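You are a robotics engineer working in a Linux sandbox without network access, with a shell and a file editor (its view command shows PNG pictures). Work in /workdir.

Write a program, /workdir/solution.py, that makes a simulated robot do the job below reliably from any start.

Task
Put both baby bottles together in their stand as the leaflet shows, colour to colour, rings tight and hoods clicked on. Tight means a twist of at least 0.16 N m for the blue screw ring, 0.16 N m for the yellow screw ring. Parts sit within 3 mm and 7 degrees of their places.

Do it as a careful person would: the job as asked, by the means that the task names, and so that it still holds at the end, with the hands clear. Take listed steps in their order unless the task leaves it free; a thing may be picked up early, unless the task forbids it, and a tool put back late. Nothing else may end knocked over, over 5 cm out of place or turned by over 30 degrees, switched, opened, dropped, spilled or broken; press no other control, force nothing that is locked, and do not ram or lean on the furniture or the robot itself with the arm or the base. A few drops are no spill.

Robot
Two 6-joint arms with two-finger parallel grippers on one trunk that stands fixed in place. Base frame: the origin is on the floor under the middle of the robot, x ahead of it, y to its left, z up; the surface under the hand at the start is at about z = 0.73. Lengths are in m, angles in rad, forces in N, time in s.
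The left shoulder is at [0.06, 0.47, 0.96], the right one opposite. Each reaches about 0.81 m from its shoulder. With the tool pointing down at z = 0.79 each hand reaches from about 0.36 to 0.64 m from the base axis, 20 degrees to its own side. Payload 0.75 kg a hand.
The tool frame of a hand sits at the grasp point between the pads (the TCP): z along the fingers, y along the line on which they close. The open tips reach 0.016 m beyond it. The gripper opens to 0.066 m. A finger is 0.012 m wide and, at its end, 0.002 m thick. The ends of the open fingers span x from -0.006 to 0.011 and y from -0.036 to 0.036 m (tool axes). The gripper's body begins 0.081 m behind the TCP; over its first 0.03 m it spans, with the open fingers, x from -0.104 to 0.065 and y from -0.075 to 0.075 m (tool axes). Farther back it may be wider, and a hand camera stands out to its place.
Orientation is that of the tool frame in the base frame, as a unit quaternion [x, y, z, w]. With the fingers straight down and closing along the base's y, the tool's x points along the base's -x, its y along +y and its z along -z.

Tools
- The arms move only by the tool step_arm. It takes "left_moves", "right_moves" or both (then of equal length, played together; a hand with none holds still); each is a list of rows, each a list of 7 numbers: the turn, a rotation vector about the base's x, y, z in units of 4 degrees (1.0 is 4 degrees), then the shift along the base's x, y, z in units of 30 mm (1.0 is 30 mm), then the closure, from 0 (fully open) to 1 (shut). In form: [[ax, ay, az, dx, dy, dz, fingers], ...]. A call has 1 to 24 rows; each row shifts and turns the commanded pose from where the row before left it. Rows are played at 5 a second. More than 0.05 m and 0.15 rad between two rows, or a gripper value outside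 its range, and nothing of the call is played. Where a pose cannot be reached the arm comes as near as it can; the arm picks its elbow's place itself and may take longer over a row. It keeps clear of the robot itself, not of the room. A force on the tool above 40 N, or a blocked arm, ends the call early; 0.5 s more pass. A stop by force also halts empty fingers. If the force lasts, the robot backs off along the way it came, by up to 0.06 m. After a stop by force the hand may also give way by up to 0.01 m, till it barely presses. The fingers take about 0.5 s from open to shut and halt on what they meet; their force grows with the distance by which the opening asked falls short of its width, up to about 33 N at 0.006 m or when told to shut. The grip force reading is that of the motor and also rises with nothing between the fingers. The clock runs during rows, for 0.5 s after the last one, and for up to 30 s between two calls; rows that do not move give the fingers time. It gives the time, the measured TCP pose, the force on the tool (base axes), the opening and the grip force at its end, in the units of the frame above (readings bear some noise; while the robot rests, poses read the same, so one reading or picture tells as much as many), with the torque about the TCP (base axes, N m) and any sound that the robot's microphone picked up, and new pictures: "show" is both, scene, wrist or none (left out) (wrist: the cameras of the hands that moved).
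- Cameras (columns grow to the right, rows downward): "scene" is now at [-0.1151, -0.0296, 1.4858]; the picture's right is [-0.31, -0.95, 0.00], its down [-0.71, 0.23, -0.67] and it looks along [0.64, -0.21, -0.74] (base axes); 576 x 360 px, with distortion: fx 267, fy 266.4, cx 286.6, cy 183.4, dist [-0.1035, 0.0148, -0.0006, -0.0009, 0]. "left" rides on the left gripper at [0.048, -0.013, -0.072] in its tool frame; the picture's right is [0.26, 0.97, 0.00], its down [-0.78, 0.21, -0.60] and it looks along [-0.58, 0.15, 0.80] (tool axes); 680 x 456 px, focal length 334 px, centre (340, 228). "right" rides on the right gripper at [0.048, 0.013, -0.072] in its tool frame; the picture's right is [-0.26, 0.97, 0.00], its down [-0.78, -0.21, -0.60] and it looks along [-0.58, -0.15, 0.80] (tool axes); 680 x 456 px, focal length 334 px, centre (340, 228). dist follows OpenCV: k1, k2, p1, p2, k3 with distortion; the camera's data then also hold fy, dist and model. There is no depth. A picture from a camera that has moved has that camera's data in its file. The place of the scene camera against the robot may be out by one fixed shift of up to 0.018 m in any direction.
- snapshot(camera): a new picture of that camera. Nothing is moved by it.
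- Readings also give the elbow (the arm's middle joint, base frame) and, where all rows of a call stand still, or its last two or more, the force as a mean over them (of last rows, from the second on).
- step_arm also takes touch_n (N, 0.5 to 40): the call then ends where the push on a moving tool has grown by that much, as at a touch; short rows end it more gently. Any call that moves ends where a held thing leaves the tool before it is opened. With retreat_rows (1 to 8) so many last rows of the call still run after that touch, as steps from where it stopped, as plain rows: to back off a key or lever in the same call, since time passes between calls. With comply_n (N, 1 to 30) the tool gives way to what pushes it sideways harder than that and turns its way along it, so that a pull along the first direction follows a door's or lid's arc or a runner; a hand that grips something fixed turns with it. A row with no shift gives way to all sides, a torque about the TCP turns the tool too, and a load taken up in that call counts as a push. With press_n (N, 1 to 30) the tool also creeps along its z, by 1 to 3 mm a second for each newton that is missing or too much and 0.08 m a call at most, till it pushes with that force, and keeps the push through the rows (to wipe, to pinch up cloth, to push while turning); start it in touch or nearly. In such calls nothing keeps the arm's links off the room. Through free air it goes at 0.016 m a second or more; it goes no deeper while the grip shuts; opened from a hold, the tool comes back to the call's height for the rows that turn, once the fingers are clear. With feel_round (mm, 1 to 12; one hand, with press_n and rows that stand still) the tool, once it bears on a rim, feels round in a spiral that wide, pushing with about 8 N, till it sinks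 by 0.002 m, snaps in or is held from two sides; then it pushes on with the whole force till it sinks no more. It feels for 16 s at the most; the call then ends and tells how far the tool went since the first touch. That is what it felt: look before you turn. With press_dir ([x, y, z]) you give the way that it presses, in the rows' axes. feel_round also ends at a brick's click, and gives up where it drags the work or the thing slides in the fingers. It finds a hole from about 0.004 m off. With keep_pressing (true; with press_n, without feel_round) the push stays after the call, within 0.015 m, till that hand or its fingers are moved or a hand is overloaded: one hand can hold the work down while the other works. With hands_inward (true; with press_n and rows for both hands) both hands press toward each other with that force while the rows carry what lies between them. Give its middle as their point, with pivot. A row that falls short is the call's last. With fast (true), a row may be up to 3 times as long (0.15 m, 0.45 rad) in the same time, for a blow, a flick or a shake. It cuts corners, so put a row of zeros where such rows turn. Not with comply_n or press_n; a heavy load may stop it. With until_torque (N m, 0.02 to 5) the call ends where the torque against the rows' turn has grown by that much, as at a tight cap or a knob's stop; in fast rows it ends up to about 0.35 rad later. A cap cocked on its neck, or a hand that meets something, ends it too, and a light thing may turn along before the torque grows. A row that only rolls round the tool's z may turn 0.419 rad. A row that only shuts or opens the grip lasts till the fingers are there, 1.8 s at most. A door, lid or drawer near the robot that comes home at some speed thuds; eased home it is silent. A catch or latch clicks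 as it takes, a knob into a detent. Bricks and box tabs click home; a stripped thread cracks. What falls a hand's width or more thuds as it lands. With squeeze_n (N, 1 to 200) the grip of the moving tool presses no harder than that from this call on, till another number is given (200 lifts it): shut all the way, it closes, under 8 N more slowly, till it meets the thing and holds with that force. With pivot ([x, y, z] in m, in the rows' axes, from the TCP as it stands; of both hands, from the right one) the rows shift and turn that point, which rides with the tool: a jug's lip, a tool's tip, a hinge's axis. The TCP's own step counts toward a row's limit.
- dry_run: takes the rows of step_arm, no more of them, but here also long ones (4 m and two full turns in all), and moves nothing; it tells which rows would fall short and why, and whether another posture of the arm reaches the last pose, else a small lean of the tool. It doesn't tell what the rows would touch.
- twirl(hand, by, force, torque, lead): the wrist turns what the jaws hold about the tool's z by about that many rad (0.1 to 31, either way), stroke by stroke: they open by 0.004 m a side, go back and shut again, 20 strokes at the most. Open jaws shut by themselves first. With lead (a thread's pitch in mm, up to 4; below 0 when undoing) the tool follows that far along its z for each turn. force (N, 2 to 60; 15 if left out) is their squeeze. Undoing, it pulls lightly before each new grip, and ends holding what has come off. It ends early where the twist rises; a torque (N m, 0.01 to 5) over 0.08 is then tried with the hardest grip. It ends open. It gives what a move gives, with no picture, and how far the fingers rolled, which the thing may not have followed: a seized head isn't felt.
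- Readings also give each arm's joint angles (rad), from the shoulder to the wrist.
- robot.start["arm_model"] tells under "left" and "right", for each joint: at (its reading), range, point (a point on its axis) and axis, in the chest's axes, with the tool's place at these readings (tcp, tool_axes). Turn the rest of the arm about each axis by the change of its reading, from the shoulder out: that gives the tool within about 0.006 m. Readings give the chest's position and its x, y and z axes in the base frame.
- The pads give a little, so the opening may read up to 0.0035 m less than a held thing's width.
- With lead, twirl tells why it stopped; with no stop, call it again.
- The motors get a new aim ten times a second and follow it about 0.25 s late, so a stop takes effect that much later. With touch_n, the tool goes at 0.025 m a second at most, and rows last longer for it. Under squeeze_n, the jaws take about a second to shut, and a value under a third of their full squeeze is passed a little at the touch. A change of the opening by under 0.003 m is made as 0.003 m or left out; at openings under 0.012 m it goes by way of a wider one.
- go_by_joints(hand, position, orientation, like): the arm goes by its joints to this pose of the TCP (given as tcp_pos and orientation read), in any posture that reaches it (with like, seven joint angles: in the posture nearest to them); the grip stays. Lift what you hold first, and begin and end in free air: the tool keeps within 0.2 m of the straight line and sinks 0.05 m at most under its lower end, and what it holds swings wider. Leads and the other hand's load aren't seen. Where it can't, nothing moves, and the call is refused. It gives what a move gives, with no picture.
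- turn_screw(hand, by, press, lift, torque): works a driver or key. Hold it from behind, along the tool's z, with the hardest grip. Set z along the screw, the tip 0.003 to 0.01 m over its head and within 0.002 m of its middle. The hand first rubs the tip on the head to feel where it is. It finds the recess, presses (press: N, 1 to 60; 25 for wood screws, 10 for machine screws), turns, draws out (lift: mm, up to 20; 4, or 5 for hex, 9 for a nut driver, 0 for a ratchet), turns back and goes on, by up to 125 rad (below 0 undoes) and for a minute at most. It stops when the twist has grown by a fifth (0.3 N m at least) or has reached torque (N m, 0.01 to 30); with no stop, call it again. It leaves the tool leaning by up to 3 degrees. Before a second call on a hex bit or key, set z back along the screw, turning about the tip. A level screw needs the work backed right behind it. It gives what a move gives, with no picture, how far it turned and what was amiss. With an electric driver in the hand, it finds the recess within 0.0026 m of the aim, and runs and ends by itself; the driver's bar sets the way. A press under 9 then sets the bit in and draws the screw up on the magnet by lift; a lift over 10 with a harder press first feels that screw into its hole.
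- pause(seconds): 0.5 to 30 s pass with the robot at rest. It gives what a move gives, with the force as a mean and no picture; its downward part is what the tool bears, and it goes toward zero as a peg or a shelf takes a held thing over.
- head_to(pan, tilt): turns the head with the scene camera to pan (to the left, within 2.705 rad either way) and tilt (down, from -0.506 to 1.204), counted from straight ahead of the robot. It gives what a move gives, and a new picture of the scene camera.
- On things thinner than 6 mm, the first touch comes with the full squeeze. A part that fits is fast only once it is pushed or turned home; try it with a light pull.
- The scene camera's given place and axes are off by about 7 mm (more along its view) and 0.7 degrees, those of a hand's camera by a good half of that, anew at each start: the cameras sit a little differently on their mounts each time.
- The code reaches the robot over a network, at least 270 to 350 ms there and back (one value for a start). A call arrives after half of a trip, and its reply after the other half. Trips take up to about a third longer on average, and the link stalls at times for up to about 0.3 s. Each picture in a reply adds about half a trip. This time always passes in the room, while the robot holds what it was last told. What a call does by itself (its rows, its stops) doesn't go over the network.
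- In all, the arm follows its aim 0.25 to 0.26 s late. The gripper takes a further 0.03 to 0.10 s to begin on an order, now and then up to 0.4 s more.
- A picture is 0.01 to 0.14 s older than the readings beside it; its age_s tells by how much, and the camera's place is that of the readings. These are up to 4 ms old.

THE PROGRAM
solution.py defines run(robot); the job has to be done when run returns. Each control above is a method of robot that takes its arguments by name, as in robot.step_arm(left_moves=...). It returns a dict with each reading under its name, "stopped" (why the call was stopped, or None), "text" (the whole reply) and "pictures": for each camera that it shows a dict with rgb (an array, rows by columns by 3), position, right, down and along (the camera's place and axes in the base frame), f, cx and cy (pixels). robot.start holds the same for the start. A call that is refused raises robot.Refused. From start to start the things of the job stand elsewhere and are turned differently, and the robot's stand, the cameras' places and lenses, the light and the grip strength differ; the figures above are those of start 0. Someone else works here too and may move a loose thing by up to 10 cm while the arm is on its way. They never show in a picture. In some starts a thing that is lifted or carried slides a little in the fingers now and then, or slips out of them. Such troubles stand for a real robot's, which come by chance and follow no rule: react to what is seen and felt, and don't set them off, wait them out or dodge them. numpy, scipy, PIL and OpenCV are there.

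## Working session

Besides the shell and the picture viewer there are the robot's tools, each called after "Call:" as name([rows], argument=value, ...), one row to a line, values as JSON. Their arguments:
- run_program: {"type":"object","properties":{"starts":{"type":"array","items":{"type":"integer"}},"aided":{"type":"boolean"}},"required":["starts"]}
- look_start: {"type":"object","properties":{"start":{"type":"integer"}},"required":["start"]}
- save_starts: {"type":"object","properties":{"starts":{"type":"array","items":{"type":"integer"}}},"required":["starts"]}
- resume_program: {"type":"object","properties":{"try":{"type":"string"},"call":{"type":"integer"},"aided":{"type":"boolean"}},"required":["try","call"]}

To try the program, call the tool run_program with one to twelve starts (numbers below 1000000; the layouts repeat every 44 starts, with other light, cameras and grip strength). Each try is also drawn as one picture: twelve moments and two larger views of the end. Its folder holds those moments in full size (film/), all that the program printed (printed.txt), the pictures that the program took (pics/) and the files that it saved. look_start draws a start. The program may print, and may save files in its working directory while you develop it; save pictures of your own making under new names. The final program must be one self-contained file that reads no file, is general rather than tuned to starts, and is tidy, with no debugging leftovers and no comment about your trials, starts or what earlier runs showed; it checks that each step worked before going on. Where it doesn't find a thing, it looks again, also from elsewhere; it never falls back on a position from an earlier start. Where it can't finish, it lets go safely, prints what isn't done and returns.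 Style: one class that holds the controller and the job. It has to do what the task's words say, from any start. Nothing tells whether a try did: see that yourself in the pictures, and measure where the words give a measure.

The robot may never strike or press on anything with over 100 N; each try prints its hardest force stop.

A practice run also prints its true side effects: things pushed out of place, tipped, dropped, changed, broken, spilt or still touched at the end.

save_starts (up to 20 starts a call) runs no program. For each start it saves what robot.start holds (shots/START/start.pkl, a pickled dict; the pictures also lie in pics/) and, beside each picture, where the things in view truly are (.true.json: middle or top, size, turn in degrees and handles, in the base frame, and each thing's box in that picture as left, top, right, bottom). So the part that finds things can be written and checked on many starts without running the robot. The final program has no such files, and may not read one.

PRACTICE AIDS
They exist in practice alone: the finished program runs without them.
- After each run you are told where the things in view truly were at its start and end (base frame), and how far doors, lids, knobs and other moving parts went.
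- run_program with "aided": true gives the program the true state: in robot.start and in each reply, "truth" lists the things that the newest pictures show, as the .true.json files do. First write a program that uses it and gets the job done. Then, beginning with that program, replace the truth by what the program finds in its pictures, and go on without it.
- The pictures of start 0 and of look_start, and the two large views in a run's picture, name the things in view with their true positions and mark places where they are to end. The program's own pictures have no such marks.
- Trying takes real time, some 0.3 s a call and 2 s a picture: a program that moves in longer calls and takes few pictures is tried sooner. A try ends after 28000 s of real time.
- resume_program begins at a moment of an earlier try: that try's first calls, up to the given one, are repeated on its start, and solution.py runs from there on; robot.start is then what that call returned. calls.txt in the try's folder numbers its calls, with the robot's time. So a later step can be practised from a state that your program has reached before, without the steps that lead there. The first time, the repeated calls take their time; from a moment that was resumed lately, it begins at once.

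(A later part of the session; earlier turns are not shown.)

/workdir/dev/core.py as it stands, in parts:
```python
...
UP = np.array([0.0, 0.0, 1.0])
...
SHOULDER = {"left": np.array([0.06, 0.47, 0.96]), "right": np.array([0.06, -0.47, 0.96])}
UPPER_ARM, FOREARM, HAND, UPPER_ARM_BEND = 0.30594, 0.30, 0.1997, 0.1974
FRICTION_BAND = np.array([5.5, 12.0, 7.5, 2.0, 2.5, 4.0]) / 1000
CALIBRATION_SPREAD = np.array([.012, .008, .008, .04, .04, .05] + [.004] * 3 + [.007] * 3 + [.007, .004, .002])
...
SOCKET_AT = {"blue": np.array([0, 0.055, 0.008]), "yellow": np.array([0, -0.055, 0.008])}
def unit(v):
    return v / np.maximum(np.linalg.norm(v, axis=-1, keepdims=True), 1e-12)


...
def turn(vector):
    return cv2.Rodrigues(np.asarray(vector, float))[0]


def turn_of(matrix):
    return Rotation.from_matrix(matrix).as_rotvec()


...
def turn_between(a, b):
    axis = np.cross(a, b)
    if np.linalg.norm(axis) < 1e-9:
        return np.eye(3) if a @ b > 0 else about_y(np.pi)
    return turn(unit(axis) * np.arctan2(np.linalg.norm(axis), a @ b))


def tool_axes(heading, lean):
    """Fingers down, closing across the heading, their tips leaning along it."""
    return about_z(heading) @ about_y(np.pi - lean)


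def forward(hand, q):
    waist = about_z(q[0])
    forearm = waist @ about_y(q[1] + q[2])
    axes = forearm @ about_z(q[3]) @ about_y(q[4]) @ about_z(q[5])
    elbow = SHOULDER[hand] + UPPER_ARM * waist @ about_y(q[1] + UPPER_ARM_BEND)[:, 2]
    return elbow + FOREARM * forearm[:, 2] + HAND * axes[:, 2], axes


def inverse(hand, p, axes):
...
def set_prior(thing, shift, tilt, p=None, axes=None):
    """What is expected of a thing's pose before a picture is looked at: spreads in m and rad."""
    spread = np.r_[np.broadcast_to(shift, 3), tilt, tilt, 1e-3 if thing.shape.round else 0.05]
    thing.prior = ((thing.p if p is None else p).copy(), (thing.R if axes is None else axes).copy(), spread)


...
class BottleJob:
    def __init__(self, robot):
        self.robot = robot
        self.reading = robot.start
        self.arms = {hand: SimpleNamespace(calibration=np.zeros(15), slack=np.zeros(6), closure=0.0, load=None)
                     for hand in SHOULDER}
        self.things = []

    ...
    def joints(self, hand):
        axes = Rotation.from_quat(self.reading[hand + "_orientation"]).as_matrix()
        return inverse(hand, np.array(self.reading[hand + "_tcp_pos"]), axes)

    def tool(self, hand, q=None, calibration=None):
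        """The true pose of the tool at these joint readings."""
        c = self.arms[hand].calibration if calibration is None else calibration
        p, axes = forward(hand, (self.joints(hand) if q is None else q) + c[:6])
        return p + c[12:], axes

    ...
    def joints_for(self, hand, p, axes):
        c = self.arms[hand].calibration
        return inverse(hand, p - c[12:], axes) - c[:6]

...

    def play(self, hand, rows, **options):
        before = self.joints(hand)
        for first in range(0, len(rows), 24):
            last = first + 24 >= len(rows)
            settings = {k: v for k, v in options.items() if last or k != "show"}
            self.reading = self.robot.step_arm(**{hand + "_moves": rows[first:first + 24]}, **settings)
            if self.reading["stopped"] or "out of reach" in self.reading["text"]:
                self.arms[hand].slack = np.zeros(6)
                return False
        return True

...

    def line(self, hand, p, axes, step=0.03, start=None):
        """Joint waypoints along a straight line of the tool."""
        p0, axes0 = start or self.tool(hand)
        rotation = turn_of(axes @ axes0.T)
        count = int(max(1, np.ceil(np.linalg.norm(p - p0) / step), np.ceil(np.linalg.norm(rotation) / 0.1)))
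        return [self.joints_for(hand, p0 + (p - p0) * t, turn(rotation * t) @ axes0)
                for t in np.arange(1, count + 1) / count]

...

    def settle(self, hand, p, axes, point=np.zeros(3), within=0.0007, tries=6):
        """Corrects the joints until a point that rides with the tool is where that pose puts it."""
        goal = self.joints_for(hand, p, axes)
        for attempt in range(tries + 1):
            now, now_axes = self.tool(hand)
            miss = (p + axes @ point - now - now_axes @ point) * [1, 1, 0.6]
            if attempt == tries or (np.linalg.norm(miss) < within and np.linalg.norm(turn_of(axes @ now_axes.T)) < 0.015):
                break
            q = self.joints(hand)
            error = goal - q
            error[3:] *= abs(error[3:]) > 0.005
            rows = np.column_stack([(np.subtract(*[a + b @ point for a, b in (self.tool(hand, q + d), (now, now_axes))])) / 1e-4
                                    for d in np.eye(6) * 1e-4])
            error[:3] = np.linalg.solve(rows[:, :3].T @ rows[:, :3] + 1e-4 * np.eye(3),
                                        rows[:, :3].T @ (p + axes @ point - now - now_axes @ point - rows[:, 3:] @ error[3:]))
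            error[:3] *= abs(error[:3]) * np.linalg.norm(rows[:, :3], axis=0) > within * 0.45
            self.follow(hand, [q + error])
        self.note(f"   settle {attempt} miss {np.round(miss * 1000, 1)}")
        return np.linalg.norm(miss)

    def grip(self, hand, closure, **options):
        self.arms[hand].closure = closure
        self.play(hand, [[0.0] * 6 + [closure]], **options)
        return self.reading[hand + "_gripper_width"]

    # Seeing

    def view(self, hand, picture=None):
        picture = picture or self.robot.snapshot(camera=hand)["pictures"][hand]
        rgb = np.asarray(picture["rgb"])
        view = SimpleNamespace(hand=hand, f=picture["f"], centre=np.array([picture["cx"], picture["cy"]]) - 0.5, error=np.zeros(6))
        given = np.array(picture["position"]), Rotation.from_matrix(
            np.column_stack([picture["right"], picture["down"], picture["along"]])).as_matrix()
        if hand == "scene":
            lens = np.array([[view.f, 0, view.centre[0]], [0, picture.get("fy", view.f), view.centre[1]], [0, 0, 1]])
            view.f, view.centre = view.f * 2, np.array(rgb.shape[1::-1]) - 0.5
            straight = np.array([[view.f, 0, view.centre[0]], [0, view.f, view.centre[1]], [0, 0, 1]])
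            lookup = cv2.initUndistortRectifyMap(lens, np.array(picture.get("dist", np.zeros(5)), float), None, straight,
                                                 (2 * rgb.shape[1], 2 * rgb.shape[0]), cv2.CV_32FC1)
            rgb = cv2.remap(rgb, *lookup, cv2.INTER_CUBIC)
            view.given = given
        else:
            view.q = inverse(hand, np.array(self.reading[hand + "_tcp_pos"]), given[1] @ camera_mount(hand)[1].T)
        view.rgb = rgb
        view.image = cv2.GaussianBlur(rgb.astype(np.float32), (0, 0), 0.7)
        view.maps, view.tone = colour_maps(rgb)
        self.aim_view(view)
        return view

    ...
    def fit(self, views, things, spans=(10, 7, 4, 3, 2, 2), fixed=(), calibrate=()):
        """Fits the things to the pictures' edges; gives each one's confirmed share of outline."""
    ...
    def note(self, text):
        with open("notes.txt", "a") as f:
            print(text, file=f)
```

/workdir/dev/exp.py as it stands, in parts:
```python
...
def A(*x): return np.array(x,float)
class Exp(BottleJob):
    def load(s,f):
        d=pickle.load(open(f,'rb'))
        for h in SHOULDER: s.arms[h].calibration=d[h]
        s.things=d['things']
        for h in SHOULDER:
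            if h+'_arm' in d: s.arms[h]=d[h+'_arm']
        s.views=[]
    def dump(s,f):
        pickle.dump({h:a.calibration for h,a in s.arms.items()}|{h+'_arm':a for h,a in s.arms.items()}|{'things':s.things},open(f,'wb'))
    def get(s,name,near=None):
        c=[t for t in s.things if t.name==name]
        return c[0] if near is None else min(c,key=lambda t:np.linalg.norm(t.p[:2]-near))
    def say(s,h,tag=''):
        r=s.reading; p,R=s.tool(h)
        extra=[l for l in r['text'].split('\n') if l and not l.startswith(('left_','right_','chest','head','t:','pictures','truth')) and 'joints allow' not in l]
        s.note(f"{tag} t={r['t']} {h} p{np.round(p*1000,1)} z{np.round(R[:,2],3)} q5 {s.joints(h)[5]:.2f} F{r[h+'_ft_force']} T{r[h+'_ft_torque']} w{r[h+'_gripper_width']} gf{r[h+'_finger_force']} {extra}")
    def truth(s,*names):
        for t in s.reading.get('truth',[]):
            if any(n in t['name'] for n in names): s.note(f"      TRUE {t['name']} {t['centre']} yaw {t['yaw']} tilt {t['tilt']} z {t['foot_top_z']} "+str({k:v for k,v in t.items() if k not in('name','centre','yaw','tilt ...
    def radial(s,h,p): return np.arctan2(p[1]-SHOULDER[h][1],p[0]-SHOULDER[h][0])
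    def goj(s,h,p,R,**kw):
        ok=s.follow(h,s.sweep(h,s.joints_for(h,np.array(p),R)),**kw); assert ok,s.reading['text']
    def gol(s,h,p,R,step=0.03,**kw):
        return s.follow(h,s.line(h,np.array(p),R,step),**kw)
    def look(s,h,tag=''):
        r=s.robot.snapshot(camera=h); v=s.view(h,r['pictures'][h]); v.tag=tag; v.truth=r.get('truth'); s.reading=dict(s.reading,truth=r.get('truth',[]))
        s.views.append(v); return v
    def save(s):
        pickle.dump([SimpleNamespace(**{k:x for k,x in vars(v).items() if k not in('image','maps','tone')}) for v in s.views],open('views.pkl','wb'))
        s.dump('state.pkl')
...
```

View /workdir/tmp/m.png

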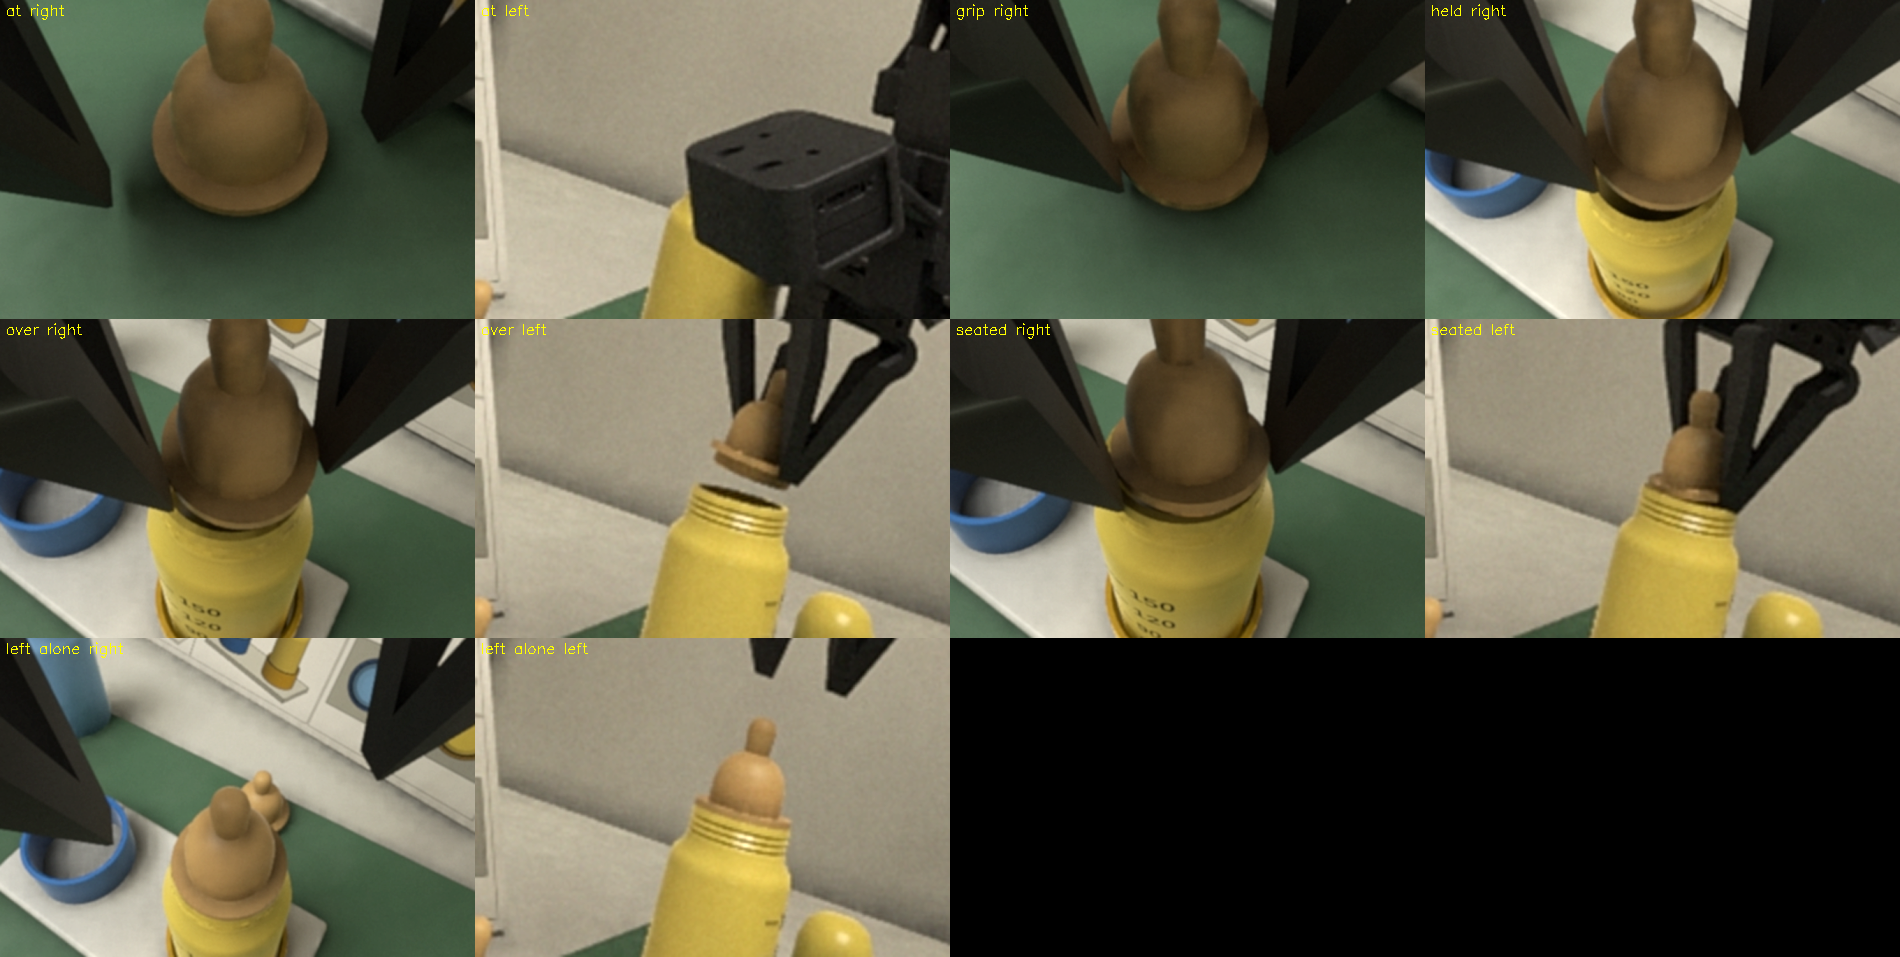

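```bash
cd /workdir; cat > solution.py <<'EOF'
import sys; sys.path.insert(0,'/workdir/dev')
from exp import *
def run(robot):
    J=Exp(robot); J.load('/workdir/tmp/cal_012_start13.pkl')
    h='right'; p=A(.42,-.2,.92); R=tool_axes(J.radial(h,p),0)
    J.reading=robot.go_by_joints(hand=h,position=p.tolist(),orientation=Rotation.from_matrix(R).as_quat().tolist())
    qc=inverse(h,p,R); L=[]
    def to(q,n=1,rest=0,tag=''):
        nonlocal qc
        rows=[]; q0=qc
        for i in range(n):
            a=forward(h,qc); qc=q0+(q-q0)*(i+1)/n; b=forward(h,qc)
            rows.append([*np.degrees(turn_of(b[1]@a[1].T))/4,*(b[0]-a[0])/.03,0])
        J.reading=robot.step_arm(right_moves=[[float(x) for x in r] for r in rows]+[[0]*7]*rest)
        L.append((tag,J.reading['t'],qc.copy(),J.joints(h),J.reading['right_ft_force']))
    for j in (0,1,2,4):
        e=np.eye(6)[j]
        to(qc+e*.03,3,tag=f'pre{j}')
        for k in range(4): to(qc,tag=f'rest{j}')
        for k in range(16): to(qc-e*.003,tag=f'dn{j}')
        for k in range(4): to(qc,tag=f'rest{j}')
        for k in range(10): to(qc+e*.001,tag=f'up{j}')
        to(qc+e*.02,1,tag=f'jump{j}')
        for k in range(10): to(qc+e*.001,tag=f'up{j}')
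        to(qc,20,tag=f'long{j}')
        to(qc-e*.022,1,tag=f'jump{j}')
    pickle.dump(L,open('L.pkl','wb'))
EOF
cat > tmp/an2.py <<'EOF'
import pickle,sys,numpy as np
np.set_printoptions(linewidth=200,suppress=True)
L=pickle.load(open(sys.argv[1],'rb'))
last=None
for tag,t,qc,q,F in L:
    j=int(tag[-1])
    if tag!=last: print(); print(tag,end=': ')
    last=tag
    print(f"{(qc[j]-L[0][2][j])*1000:.0f}>{(q[j]-L[0][2][j])*1000:.1f}",end=' ')
print()
print(np.round([(q-qc)*1000 for tag,t,qc,q,F in L[::8]],1))
EOF
```

```text
(no output)
```

Call:
run_program(starts=[13], aided=true)

```text
start 13: the program ran to its end; ended at 228 s after 193 calls; force stops 0; side effects: none; picture: runs/016_start13/film.png
truly, at the start (base frame, m): blue baby bottle middle [0.5, 0.098, 0.796], turned 70.0 degrees; bottle teat middle [0.304, -0.075, 0.764], turned 80.0 degrees; yellow baby bottle middle [0.455, -0.256, 0.796], turned -105.0 degrees; bottle teat middle [0.495, -0.089, 0.764], turned -43.0 degrees; blue screw ring middle [0.308, -0.265, 0.75], turned 42.0 degrees; blue bottle hood middle [0.38, 0.167, 0.764], turned 90.0 degrees; yellow screw ring middle [0.274, -0.168, 0.75], turned 61.0 degrees; yellow bottle hood middle [0.386, -0.344, 0.764], turned -92.0 degrees; bottle stand middle [0.4, -0.065, 0.759], turned -90.0 degrees; green draining board middle [0.37, -0.065, 0.735], turned -90.0 degrees
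truly, at the end (base frame, m): blue baby bottle middle [0.5, 0.098, 0.796], turned 70.0 degrees; bottle teat middle [0.304, -0.075, 0.764], turned 80.0 degrees; yellow baby bottle middle [0.455, -0.256, 0.796], turned -105.0 degrees; bottle teat middle [0.495, -0.089, 0.764], turned -43.0 degrees; blue screw ring middle [0.308, -0.265, 0.75], turned 42.0 degrees; blue bottle hood middle [0.38, 0.167, 0.764], turned 90.0 degrees; yellow screw ring middle [0.274, -0.168, 0.75], turned 61.0 degrees; yellow bottle hood middle [0.386, -0.344, 0.764], turned -92.0 degrees; bottle stand middle [0.4, -0.065, 0.759], turned -90.0 degrees; green draining board middle [0.37, -0.065, 0.735], turned -90.0 degrees; bottle leaflet middle [0.701, -0.047, 0.863], turned -100.0 degrees
```

```bash
cd /workdir; python3 tmp/an2.py runs/016_start13/L.pkl
```

```text
pre0: 0>-5.4 
rest0: 0>-5.2 0>-5.2 0>-5.0 0>-4.9 
dn0: -3>-4.7 -6>-5.7 -9>-5.6 -12>-6.0 -15>-10.6 -18>-15.2 -21>-14.9 -24>-16.3 -27>-22.1 -30>-25.7 -33>-28.5 -36>-35.4 -39>-36.7 -42>-37.9 -45>-39.7 -48>-42.0 
rest0: -48>-42.0 -48>-42.0 -48>-42.4 -48>-42.6 
up0: -47>-42.9 -46>-42.8 -45>-43.0 -44>-43.3 -43>-42.9 -42>-42.8 -41>-42.8 -40>-40.3 -39>-40.1 -38>-39.9 
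jump0: -18>-20.8 
up0: -17>-19.8 -16>-19.6 -15>-19.4 -14>-18.3 -13>-17.0 -12>-15.5 -11>-15.4 -10>-15.2 -9>-10.1 -8>-8.8 
long0: -8>-6.7 
jump0: -30>-23.4 
pre1: 30>35.7 
rest1: 30>37.2 30>37.2 30>37.4 30>37.2 
dn1: 27>36.8 24>37.1 21>37.4 18>36.7 15>36.9 12>37.3 9>37.0 6>34.9 3>31.3 0>30.1 -3>28.3 -6>25.0 -9>20.1 -12>16.4 -15>15.6 -18>15.4 
rest1: -18>14.1 -18>13.9 -18>12.7 -18>12.8 
up1: -17>13.4 -16>12.7 -15>12.5 -14>12.6 -13>11.4 -12>10.9 -11>11.1 -10>11.1 -9>11.1 -8>11.1 
jump1: 12>17.0 
up1: 13>23.7 14>22.7 15>24.5 16>25.0 17>25.4 18>28.6 19>28.6 20>28.7 21>29.0 22>28.8 
long1: 22>30.5 
jump1: 0>29.0 
pre2: 30>32.0 
rest2: 30>33.2 30>33.6 30>33.4 30>34.1 
dn2: 27>35.2 24>34.0 21>32.6 18>29.2 15>28.1 12>28.6 9>26.3 6>18.8 3>20.2 0>15.2 -3>8.5 -6>9.0 -9>7.9 -12>0.8 -15>-1.5 -18>-1.3 
rest2: -18>-4.6 -18>-3.9 -18>-5.0 -18>-5.3 
up2: -17>-3.8 -16>-4.6 -15>-6.6 -14>-4.5 -13>-3.6 -12>-3.3 -11>-0.3 -10>0.4 -9>1.5 -8>0.6 
jump2: 12>15.0 
up2: 13>18.2 14>19.1 15>25.3 16>25.8 17>25.8 18>27.4 19>26.8 20>25.9 21>25.9 22>26.3 
long2: 22>28.0 
jump2: -0>18.9 
pre4: 30>26.8 
rest4: 30>26.3 30>26.5 30>26.9 30>26.3 
dn4: 27>26.1 24>26.5 21>19.0 18>16.3 15>13.0 12>13.6 9>13.6 6>13.5 3>1.3 0>1.7 -3>-3.8 -6>-4.3 -9>-11.1 -12>-11.1 -15>-10.6 -18>-14.6 
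rest4: -18>-14.2 -18>-13.6 -18>-16.1 -18>-15.6 
up4: -17>-15.4 -16>-15.3 -15>-17.3 -14>-17.8 -13>-18.0 -12>-18.9 -11>-19.4 -10>-18.7 -9>-6.5 -8>-5.6 
jump4: 12>6.3 
up4: 13>6.0 14>5.6 15>5.5 16>21.4 17>21.6 18>22.2 19>19.2 20>19.6 21>19.9 22>19.9 
long4: 22>20.2 
jump4: -0>3.2 
[[-5.4 10.8 10.6 -0.3  2.   3.8]
 [ 6.  11.2  9.6 -0.4  2.6 -3. ]
 [ 0.6 10.3 13.1  1.2 -0.6 -3.3]
 [ 5.4 10.5 15.2 -2.8 -8.  -2.7]
 [-0.3 11.2 14.6 -3.5 -3.6  1.6]
 [-4.  12.  12.9  0.8 -4.   2.6]
 [ 6.2  5.7 10.9 -0.5 -4.1  2.6]
 [ 5.  18.7 11.6  0.2  2.3  1.1]
 [ 4.7 31.  10.8 -0.6  0.2  1.1]
 [ 4.6 30.8  9.1 -2.6  2.1  1.6]
 [ 3.2 21.1 10.4  1.4 -5.  -1. ]
 [ 3.9  8.4  9.3 -0.6 -5.   0.3]
 [ 3.2 29.7  2.   1.5 -1.   0.8]
 [ 2.7 27.1 11.2  0.8  2.4  0.5]
 [ 2.1 25.5 15.   1.4  1.  -0.3]
 [ 2.2 23.3 12.7  0.7  2.9  0.1]
 [ 1.5 20.8 10.4  2.7 -7.3 -1.3]
 [ 0.9 20.7  8.8  1.3 -4.7 -1.4]
 [ 1.5 19.3 11.4 -2.  -3.2 -1.7]
 [ 1.4 19.2 10.1  2.7 -1.7 -1.4]
 [ 1.3 18.   7.1  0.7  1.7 -0.8]
 [ 0.9 18.3  5.5  0.7  2.4 -1.3]
 [ 0.8 19.   7.9  0.7 -8.7 -1.3]
 [ 1.1 19.9  6.5  1.3  4.6 -1.2]]
```

```bash
cd /workdir; cat runs/015_start13/pics/021_right.json; echo; cat > solution.py <<'EOF'
import sys; sys.path.insert(0,'/workdir/dev')
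from exp import *
def run(robot):
    J=Exp(robot); J.load('/workdir/tmp/cal_012_start13.pkl'); rng=np.random.default_rng(0)
    J.goj('left',A(.3,.3,1.05),tool_axes(-.6,0))
    h='right'; p=A(.42,-.2,.92); R=tool_axes(J.radial(h,p),0)
    J.reading=robot.go_by_joints(hand=h,position=p.tolist(),orientation=Rotation.from_matrix(R).as_quat().tolist())
    cur=(p,R); L=[]
    def play(poses,tag=None,rest=0):
        nonlocal cur
        rows=[]
        for b in poses:
            rows.append([*np.degrees(turn_of(b[1]@cur[1].T))/4,*(b[0]-cur[0])/.03,0]); cur=b
        J.reading=robot.step_arm(right_moves=[[float(x) for x in r] for r in rows]+[[0]*7]*rest)
        if tag: L.append((tag,cur,J.reading))
    def lin(b,n,a=None):
        a=a or cur; r=turn_of(b[1]@a[1].T)
        return [(a[0]+(b[0]-a[0])*t,turn(r*t)@a[1]) for t in np.arange(1,n+1)/n]
    for name,base,lean in (('near',A(.42,-.2,.90),0),('far',A(.45,.04,.91),.5)):
        R=tool_axes(J.radial(h,base),lean); play(lin((base+UP*.04,R),14))
        side=R[:,1]
        for style in 'abcd':
            for k in range(8):
                p=base+rng.uniform(-1,1,3)*[.003,.003,.006]
                if style=='a': pre=(p+UP*.03+side*.015,R); path=lin((p+UP*.02,R),2,pre); path+=lin((p,R),3,path[-1])
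                if style=='b': pre=(p+UP*.03+side*.015,R); path=lin((p+UP*.02,R),4,pre); path+=lin((p,R),8,path[-1])
                if style=='c': pre=(p+UP*.03+side*.015,R); path=lin((p+UP*.02,R),1,pre); path+=lin((p,R),1,path[-1])
                if style=='d':
                    q=inverse(h,p+UP*.02,R); pre=forward(h,q+[.03,-.02,-.02,.04,.04,0]); path=lin((p+UP*.02,R),2,pre); path+=lin((p,R),4,path[-1])
                play(lin(pre,2)); play(path,name+style); play([cur],name+style+'+',rest=2)
    pickle.dump(L,open('L.pkl','wb'))
EOF
cat > tmp/an3.py <<'EOF'
import pickle,sys,numpy as np
sys.path.insert(0,'dev')
from exp import *
L=pickle.load(open(sys.argv[1],'rb'))
for tag in dict.fromkeys(l[0] for l in L):
    E=[];Q=[]
    for t,(p,R),r in L:
        if t!=tag: continue
        q=np.delete(r['right_joint angles'],2); qc=inverse('right',p,R)
        E.append((np.array(r['right_tcp_pos'])-p)*1000); Q.append((q-qc)*1000)
    print(tag,'mean',np.round(np.mean(E,0),1),'sd',np.round(np.std(E,0,ddof=1),2),' q',np.round(np.mean(Q,0),1),np.round(np.std(Q,0,ddof=1),1))
EOF
```

```text
{"position": [0.4038, -0.2637, 0.8883], "right": [-0.2875, 0.9571, -0.0367], "down": [0.7359, 0.2452, 0.6311], "along": [0.6131, 0.1544, -0.7748], "f": 333.9, "cx": 340.0, "cy": 228.0, "age_s": 0.051}
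```

Call:
run_program(starts=[13], aided=true)

```text
start 13: the program ran to its end; ended at 327 s after 196 calls; force stops 0; side effects: none; picture: runs/017_start13/film.png
truly, at the start (base frame, m): blue baby bottle middle [0.5, 0.098, 0.796], turned 70.0 degrees; bottle teat middle [0.304, -0.075, 0.764], turned 80.0 degrees; yellow baby bottle middle [0.455, -0.256, 0.796], turned -105.0 degrees; bottle teat middle [0.495, -0.089, 0.764], turned -43.0 degrees; blue screw ring middle [0.308, -0.265, 0.75], turned 42.0 degrees; blue bottle hood middle [0.38, 0.167, 0.764], turned 90.0 degrees; yellow screw ring middle [0.274, -0.168, 0.75], turned 61.0 degrees; yellow bottle hood middle [0.386, -0.344, 0.764], turned -92.0 degrees; bottle stand middle [0.4, -0.065, 0.759], turned -90.0 degrees; green draining board middle [0.37, -0.065, 0.735], turned -90.0 degrees
truly, at the end (base frame, m): blue baby bottle middle [0.5, 0.098, 0.796], turned 70.0 degrees; bottle teat middle [0.304, -0.075, 0.764], turned 80.0 degrees; yellow baby bottle middle [0.455, -0.256, 0.796], turned -105.0 degrees; bottle teat middle [0.495, -0.089, 0.764], turned -43.0 degrees; blue screw ring middle [0.308, -0.265, 0.75], turned 42.0 degrees; blue bottle hood middle [0.38, 0.167, 0.764], turned 90.0 degrees; yellow screw ring middle [0.274, -0.168, 0.75], turned 61.0 degrees; yellow bottle hood middle [0.386, -0.344, 0.764], turned -92.0 degrees; bottle stand middle [0.4, -0.065, 0.759], turned -90.0 degrees; green draining board middle [0.37, -0.065, 0.735], turned -90.0 degrees; bottle leaflet middle [0.701, -0.047, 0.863], turned -100.0 degrees
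```

```bash
cd /workdir; python3 tmp/an3.py runs/017_start13/L.pkl
```

```text
neara mean [-1.9 -0.1 -4.5] sd [0.6  0.29 0.44]  q [ 3.1 10.7 -0.2 -0.5  2.6  4.4] [1.  1.8 2.1 0.9 1.5 0.7]
neara+ mean [-2.  -0.2 -5.1] sd [0.56 0.3  0.67]  q [ 2.6 11.3  0.6 -0.5  1.9  4.4] [0.9 2.  2.9 0.9 1.5 0.7]
nearb mean [-1.7  0.3 -4.9] sd [0.3  0.42 0.18]  q [ 2.9 11.5 -1.  -0.   2.   3.8] [1.1 1.5 1.7 0.  0.7 1.1]
nearb+ mean [-1.9  0.1 -5.4] sd [0.4  0.39 0.31]  q [ 2.9 12.   0.8 -0.   1.2  3.8] [1.1 1.1 2.  0.  1.1 1.1]
nearc mean [-1.8 -0.5 -4.1] sd [0.74 0.48 0.73]  q [1.7 9.4 0.1 0.  3.8 4.5] [1.2 1.8 4.5 0.  3.  2. ]
nearc+ mean [-1.8 -0.5 -4.8] sd [0.83 0.53 0.61]  q [ 1.5 10.6  1.7  0.   2.   4.5] [1.1 2.  4.8 0.  2.6 2. ]
neard mean [-1.5  0.1 -5. ] sd [0.67 0.38 0.51]  q [ 1.  11.5 -0.1  2.8  1.4 -3.4] [1.8 2.4 3.7 2.8 3.3 3.7]
neard+ mean [-1.6 -0.1 -5.5] sd [0.66 0.34 0.48]  q [ 1.  12.2  0.4  2.8  0.6 -3.4] [1.8 2.2 3.7 2.8 3.1 3.7]
fara mean [ -0.9  -2.4 -12.4] sd [0.53 0.44 3.19]  q [-0.3 18.3  1.9 -3.5  4.7  3.7] [0.8 6.8 4.6 1.1 2.6 1.7]
fara+ mean [ -1.   -2.5 -12.8] sd [0.55 0.44 3.08]  q [-0.3 18.4  2.8 -3.3  4.   3.7] [0.8 6.7 4.5 0.9 2.4 1.7]
farb mean [ -1.2  -2.8 -12.9] sd [0.55 0.43 3.26]  q [-0.3 16.8  4.9 -1.8  2.7  0.1] [1.  5.2 3.7 0.8 2.5 0.8]
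farb+ mean [ -1.2  -3.  -13.5] sd [0.39 0.46 3.01]  q [-1.1 17.3  6.4 -1.8  2.5  0.1] [0.6 4.9 3.7 0.8 2.6 0.8]
farc mean [ -0.3  -4.2 -13.9] sd [0.61 0.96 3.51]  q [-2.7 17.1  7.3 -1.8  3.8  0.6] [1.5 4.8 4.4 0.8 3.4 1.4]
farc+ mean [ -0.4  -4.4 -14.6] sd [0.55 0.85 3.26]  q [-2.7 17.3  9.3 -1.8  1.9  0.4] [1.5 4.5 4.3 0.8 3.3 1.5]
fard mean [-0.6 -3.6 -9.2] sd [0.74 0.52 0.8 ]  q [-3.2  8.5  9.7  2.   1.7 -6.5] [1.5 2.1 4.8 1.7 5.2 1.7]
fard+ mean [-0.6 -3.8 -9.9] sd [0.63 0.67 0.79]  q [-3.2  9.6 10.7  2.   1.2 -6.5] [1.5 1.7 5.4 1.7 5.6 1.7]
```

```bash
cd /workdir; python3 - <<'EOF'
s=open('dev/core.py').read()
a=s.index("    def play(self"); b=s.index("    def line(self")
s=s[:a]+'''    def note_stop(self, hand):
        self.arms[hand].aim = forward(hand, self.joints(hand))

    def rows_for(self, hand, path):
        """Rows that take the command through these joint waypoints, with the arm's sag and trim allowed for."""
        arm, rows = self.arms[hand], []
        for q in path:
            p, axes = forward(hand, q - SAG)
            rows.append([*np.degrees(turn_of(axes @ arm.aim[1].T)) / 4, *(p + arm.trim - arm.aim[0]) / 0.03, arm.closure])
            arm.aim = p + arm.trim, axes
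        return [[float(x) for x in row] for row in rows]

    def follow(self, hand, path, rest=0, **options):
        """Plays joint waypoints; False where the call was cut short."""
        rows = self.rows_for(hand, path) + [[0.0] * 6 + [self.arms[hand].closure]] * rest
        for first in range(0, len(rows), 24):
            self.reading = self.robot.step_arm(**{hand + "_moves": rows[first:first + 24]}, **options)
            if self.reading["stopped"] or "out of reach" in self.reading["text"]:
                self.note_stop(hand)
                return False
        return True

'''+s[b:]
a=s.index("    def settle(self"); b=s.index("    # Seeing")
s=s[:a]+'''    def settle(self, hand, p, axes, point=np.zeros(3), within=0.0007, tries=5):
        """Comes down to a pose, always the same way, and trims the command until a point of the tool is in place."""
        arm = self.arms[hand]
        aside = unit(np.cross(UP, p - SHOULDER[hand])) * 0.01
        corner = p + 0.014 * UP, axes
        for attempt in range(tries):
            path = self.line(hand, p + 0.024 * UP + aside, axes, 0.015)
            path += path[-1:] + self.line(hand, *corner, 0.004, (p + 0.024 * UP + aside, axes)) + self.line(hand, p, axes, 0.0025, corner)
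            self.follow(hand, path, rest=1)
            now, now_axes = self.tool(hand)
            miss = p + axes @ point - now - now_axes @ point
            self.note(f"   settle {attempt} miss {np.round(miss * 1000, 1)}")
            if np.linalg.norm(miss[:2]) < within and abs(miss[2]) < 0.003:
                arm.trim[2] += miss[2]
                break
            arm.trim += miss * (1 if attempt == 0 else 0.7)
        return np.linalg.norm(miss[:2])

    def grip(self, hand, closure, **options):
        self.arms[hand].closure = closure
        self.follow(hand, [], rest=1, **options)
        return self.reading[hand + "_gripper_width"]

'''+s[b:]
s=s.replace("FRICTION_BAND = np.array([5.5, 12.0, 7.5, 2.0, 2.5, 4.0]) / 1000","SAG = np.array([0, 0.013, 0.004, 0, 0, 0])")
s=s.replace('''SimpleNamespace(calibration=np.zeros(15), slack=np.zeros(6), closure=0.0, load=None)
                     for hand in SHOULDER}''','''SimpleNamespace(calibration=np.zeros(15), aim=forward(hand, self.joints(hand) - SAG),
                                           trim=np.zeros(3), closure=0.0, load=None) for hand in SHOULDER}''')
s=s.replace('''        picture = picture or self.robot.snapshot(camera=hand)["pictures"][hand]
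''','''        if picture is None and hand == "scene":
            picture = self.robot.snapshot(camera=hand)["pictures"][hand]
        elif picture is None:
            self.follow(hand, [], rest=1, show="wrist")
            picture = self.reading["pictures"][hand]
''')
open('dev/core.py','w').write(s)
s=open('dev/exp.py').read()
s=s.replace("r=s.robot.snapshot(camera=h); v=s.view(h,r['pictures'][h]); v.tag=tag; v.truth=r.get('truth'); s.reading=dict(s.reading,truth=r.get('truth',[]))","v=s.view(h); v.tag=tag; v.truth=s.reading.get('truth'); v.width=s.reading.get(h+'_gripper_width')")
s=s.replace("if any(n in t['name'] for n in names)","if any(t['name'].endswith(n) for n in names)")
s=s.replace("        ok=s.follow(h,s.sweep","        s.arms[h].trim=np.zeros(3); ok=s.follow(h,s.sweep")
s=s.replace("    def save(s):",'''    def pick(J,h,t,dz,force,clear,R=None):
        R=tool_axes(J.radial(h,t.p),0) if R is None else R
        up=t.p+UP*(t.shape.height+0.025)
        J.goj(h,[*up[:2],0.97],R); J.gol(h,up,R); J.say(h,'above')
        v=J.look(h,'above'); set_prior(t,[.01,.01,.0005],.003); old=t.p.copy(); J.note(f'fit {J.fit([v],[t])} {np.round((t.p-old)*1000,1)}')
        J.settle(h,t.p+UP*(t.shape.height+0.02),R)
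        J.gol(h,t.p+UP*dz,R,0.004); J.say(h,'down'); J.look(h,'at')
        J.grip(h,1.0,squeeze_n=force); J.say(h,'grip'); J.look(h,'grip')
        p,Rt=J.tool(h); rel=(Rt.T@(t.p-p),Rt.T@t.R)
        J.gol(h,A(*p[:2],clear+dz),R,0.02); J.say(h,'lift')
        return rel
    def inhand(J,h,t,rel,tilt=.02):
        v=J.look(h,'held'); p,Rt=J.tool(h,v.q); t.p,t.R=p+Rt@rel[0],Rt@rel[1]
        set_prior(t,.002,tilt); q=J.fit([v],[t],spans=(16,10,7,4,3,2,2))
        new=(Rt.T@(t.p-p),Rt.T@t.R); J.note(f'held {q} {np.round(rel[0]*1000,1)} -> {np.round(new[0]*1000,1)} axis {np.round(rel[1][:,2],3)} -> {np.round(new[1][:,2],3)} doubt {np.round(t.doubt*1000,1)}')
        return new
    def save(s):''')
open('dev/exp.py','w').write(s)
EOF
cat > solution.py <<'EOF'
import sys; sys.path.insert(0,'/workdir/dev')
from exp import *
def run(robot):
    J=Exp(robot); J.load('/workdir/tmp/cal_012_start13.pkl')
    try: go(J)
    finally: J.save()
def go(J):
    h='right'
    J.goj('left',A(.3,.3,1.05),tool_axes(-.6,0))
    J.goj('left',A(.335,.04,.93),tool_axes(-1.2,1.0)); J.say('left')
    st=J.get('white stand'); sock=st.p+st.R@SOCKET_AT['yellow']
    def put(t,rel,goal,gap,clear,release=True):
        R=tool_axes(J.radial(h,goal),0); R=turn_between(R@rel[1][:,2],UP)@R
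        p=goal-R@rel[0]
        J.goj(h,p+UP*(clear-goal[2]),R); J.inhand(h,t,rel)
        J.settle(h,p+UP*gap,R,rel[0]); J.say(h,'over'); J.look(h,'over'); J.look('left','over'); J.truth(t.kind)
        for d in np.arange(gap-0.004,-0.007,-0.004):
            J.follow(h,[J.joints_for(h,p+UP*(d+.002),R),J.joints_for(h,p+UP*d,R)]); J.say(h,f'lower {d:.3f} {(J.tool(h)[0][2]-p[2])*1000:.1f}')
            if J.reading[h+'_ft_force'][2]>7: break
        J.look(h,'seated'); J.look('left','seated'); J.truth(t.kind)
        t.p,t.R=goal.copy(),np.eye(3)
        if not release: return
        J.grip(h,0.0); J.say(h,'open'); J.gol(h,p+UP*0.07,R,0.015); J.look(h,'left alone'); J.look('left','left alone'); J.truth(t.kind,'stand')
    b=J.get('yellow bottle'); rel=J.pick(h,b,0.078,15,0.80); put(b,rel,sock,0.036,0.80)
    t=J.get('tan teat',A(.3,-.07)); rel=J.pick(h,t,0.02,6,0.885); put(t,rel,b.p+UP*(0.112-0.0065),0.012,0.885)
    r=J.get('yellow ring'); rel=J.pick(h,r,0.019,15,0.92); put(r,rel,b.p+UP*(0.112-0.010),0.045,0.92,False)
EOF
```

```text
(no output)
```

Call:
run_program(starts=[13], aided=true)

```text
start 13: the program crashed; ended at 7 s after 2 calls; force stops 0; side effects: none; picture: runs/018_start13/film.png
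truly, at the start (base frame, m): blue baby bottle middle [0.5, 0.098, 0.796], turned 70.0 degrees; bottle teat middle [0.304, -0.075, 0.764], turned 80.0 degrees; yellow baby bottle middle [0.455, -0.256, 0.796], turned -105.0 degrees; bottle teat middle [0.495, -0.089, 0.764], turned -43.0 degrees; blue screw ring middle [0.308, -0.265, 0.75], turned 42.0 degrees; blue bottle hood middle [0.38, 0.167, 0.764], turned 90.0 degrees; yellow screw ring middle [0.274, -0.168, 0.75], turned 61.0 degrees; yellow bottle hood middle [0.386, -0.344, 0.764], turned -92.0 degrees; bottle stand middle [0.4, -0.065, 0.759], turned -90.0 degrees; green draining board middle [0.37, -0.065, 0.735], turned -90.0 degrees
truly, at the end (base frame, m): blue baby bottle middle [0.5, 0.098, 0.796], turned 70.0 degrees; bottle teat middle [0.304, -0.075, 0.764], turned 80.0 degrees; yellow baby bottle middle [0.455, -0.256, 0.796], turned -105.0 degrees; bottle teat middle [0.495, -0.089, 0.764], turned -43.0 degrees; blue screw ring middle [0.308, -0.265, 0.75], turned 42.0 degrees; blue bottle hood middle [0.38, 0.167, 0.764], turned 90.0 degrees; yellow screw ring middle [0.274, -0.168, 0.75], turned 61.0 degrees; yellow bottle hood middle [0.386, -0.344, 0.764], turned -92.0 degrees; bottle stand middle [0.4, -0.065, 0.759], turned -90.0 degrees; green draining board middle [0.37, -0.065, 0.735], turned -90.0 degrees; bottle leaflet middle [0.701, -0.047, 0.863], turned -100.0 degrees
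Traceback (most recent call last):
  File "solution.py", line 5, in run
    try: go(J)
         ~~^^^
  File "solution.py", line 10, in go
    J.goj('left',A(.335,.04,.93),tool_axes(-1.2,1.0)); J.say('left')
    ~~~~~^^^^^^^^^^^^^^^^^^^^^^^^^^^^^^^^^^^^^^^^^^^^
  File "/workdir/dev/exp.py", line 27, in goj
    s.arms[h].trim=np.zeros(3); ok=s.follow(h,s.sweep(h,s.joints_for(h,np.array(p),R)),**kw); assert ok,s.reading['text']
                                                                                                     ^^
AssertionError: t: 6.9
left_tcp_pos: [0.3971, 0.0861, 0.9702]
left_orientation: [0.412, 0.786, -0.159, 0.433]
left_ft_force: [-0.4, -1.1, 0.9]
left_ft_torque: [0.04, -0.01, 0.12]
left_gripper_width: 0.0659
left_finger_force: 0.0
left_joint angles: [0.857, 0.127, 0.0, 2.028, -0.565, 0.033, 0.447]
left_elbow: [0.1239, 0.3969, 1.25]
left hand out of reach, approached as far as the arm can: row 15 (row 15: the arm can't take that pose from this posture; short by 0.009 m and 0.035 rad)
right_tcp_pos: [0.3091, -0.3305, 1.0641]
right_orientation: [-0.002, 1.0, -0.004, -0.007]
right_ft_force: [0.6, 1.0, 0.6]
right_ft_torque: [-0.02, 0.01, 0.01]
right_gripper_width: 0.0659
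right_finger_force: 0.1
right_joint angles: [0.511, -0.232, 0.0, 1.81, 0.0, 1.581, 0.506]
right_elbow: [0.0499, -0.4749, 1.2659]
left joints allow a turn about the tool's z of: [4.014, -3.84]
chest position: [0.0001, -0.0001, 0.9602]
chest axes: [[1.0, 0.0, 0.0], [0.0, 1.0, 0.0], [0.0, 0.0, 1.0]]
head pan, tilt: [0.009, 1.019]
```

```bash
cd /workdir; cut -c1-190 runs/018_start13/notes.txt; tail -3 runs/018_start13/calls.txt
```

```text
1 3.0 s step_arm
2 6.9 s step_armcut: runs/018_start13/notes.txt: No such file or directory
```

```bash
cd /workdir; python3 - <<'EOF'
s=open('dev/exp.py').read()
s=s.replace("    def gol(s",'''    def gbj(s,h,p,R):
        q=s.joints_for(h,np.array(p),R)-SAG; p,R=forward(h,q); sg=-1 if h=='left' else 1
        s.reading=s.robot.go_by_joints(hand=h,position=p.tolist(),orientation=Rotation.from_matrix(R).as_quat().tolist(),like=[float(x) for x in (sg*q[0],q[1],0,q[2],sg*q[3],q[4],sg*q[5])])
        s.arms[h].aim=(p,R); s.arms[h].trim=np.zeros(3)
    def gol(s''')
open('dev/exp.py','w').write(s)
s=open('solution.py').read()
s=s.replace("J.goj('left',A(.335","J.gbj('left',A(.335")
open('solution.py','w').write(s)
EOF
```

```text
(no output)
```

Call:
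run_program(starts=[13], aided=true)

```text
start 13: the program ran to its end; ended at 185 s after 94 calls; force stops 0; side effects: yellow ring is still touched; picture: runs/019_start13/film.png
truly, at the start (base frame, m): blue baby bottle middle [0.5, 0.098, 0.796], turned 70.0 degrees; bottle teat middle [0.304, -0.075, 0.764], turned 80.0 degrees; yellow baby bottle middle [0.455, -0.256, 0.796], turned -105.0 degrees; bottle teat middle [0.495, -0.089, 0.764], turned -43.0 degrees; blue screw ring middle [0.308, -0.265, 0.75], turned 42.0 degrees; blue bottle hood middle [0.38, 0.167, 0.764], turned 90.0 degrees; yellow screw ring middle [0.274, -0.168, 0.75], turned 61.0 degrees; yellow bottle hood middle [0.386, -0.344, 0.764], turned -92.0 degrees; bottle stand middle [0.4, -0.065, 0.759], turned -90.0 degrees; green draining board middle [0.37, -0.065, 0.735], turned -90.0 degrees
truly, at the end (base frame, m): blue baby bottle middle [0.5, 0.098, 0.796], turned 70.0 degrees; bottle teat middle [0.404, -0.117, 0.879], turned 72.0 degrees; yellow baby bottle middle [0.403, -0.119, 0.804], turned -88.0 degrees; bottle teat middle [0.495, -0.089, 0.764], turned -43.0 degrees; blue screw ring middle [0.308, -0.265, 0.75], turned 42.0 degrees; blue bottle hood middle [0.38, 0.167, 0.764], turned 90.0 degrees; yellow screw ring middle [0.404, -0.117, 0.866], turned 48.0 degrees; yellow bottle hood middle [0.386, -0.344, 0.764], turned -92.0 degrees; bottle stand middle [0.401, -0.065, 0.759], turned -90.0 degrees; green draining board middle [0.37, -0.065, 0.735], turned -90.0 degrees; bottle leaflet middle [0.701, -0.047, 0.863], turned -100.0 degrees
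```

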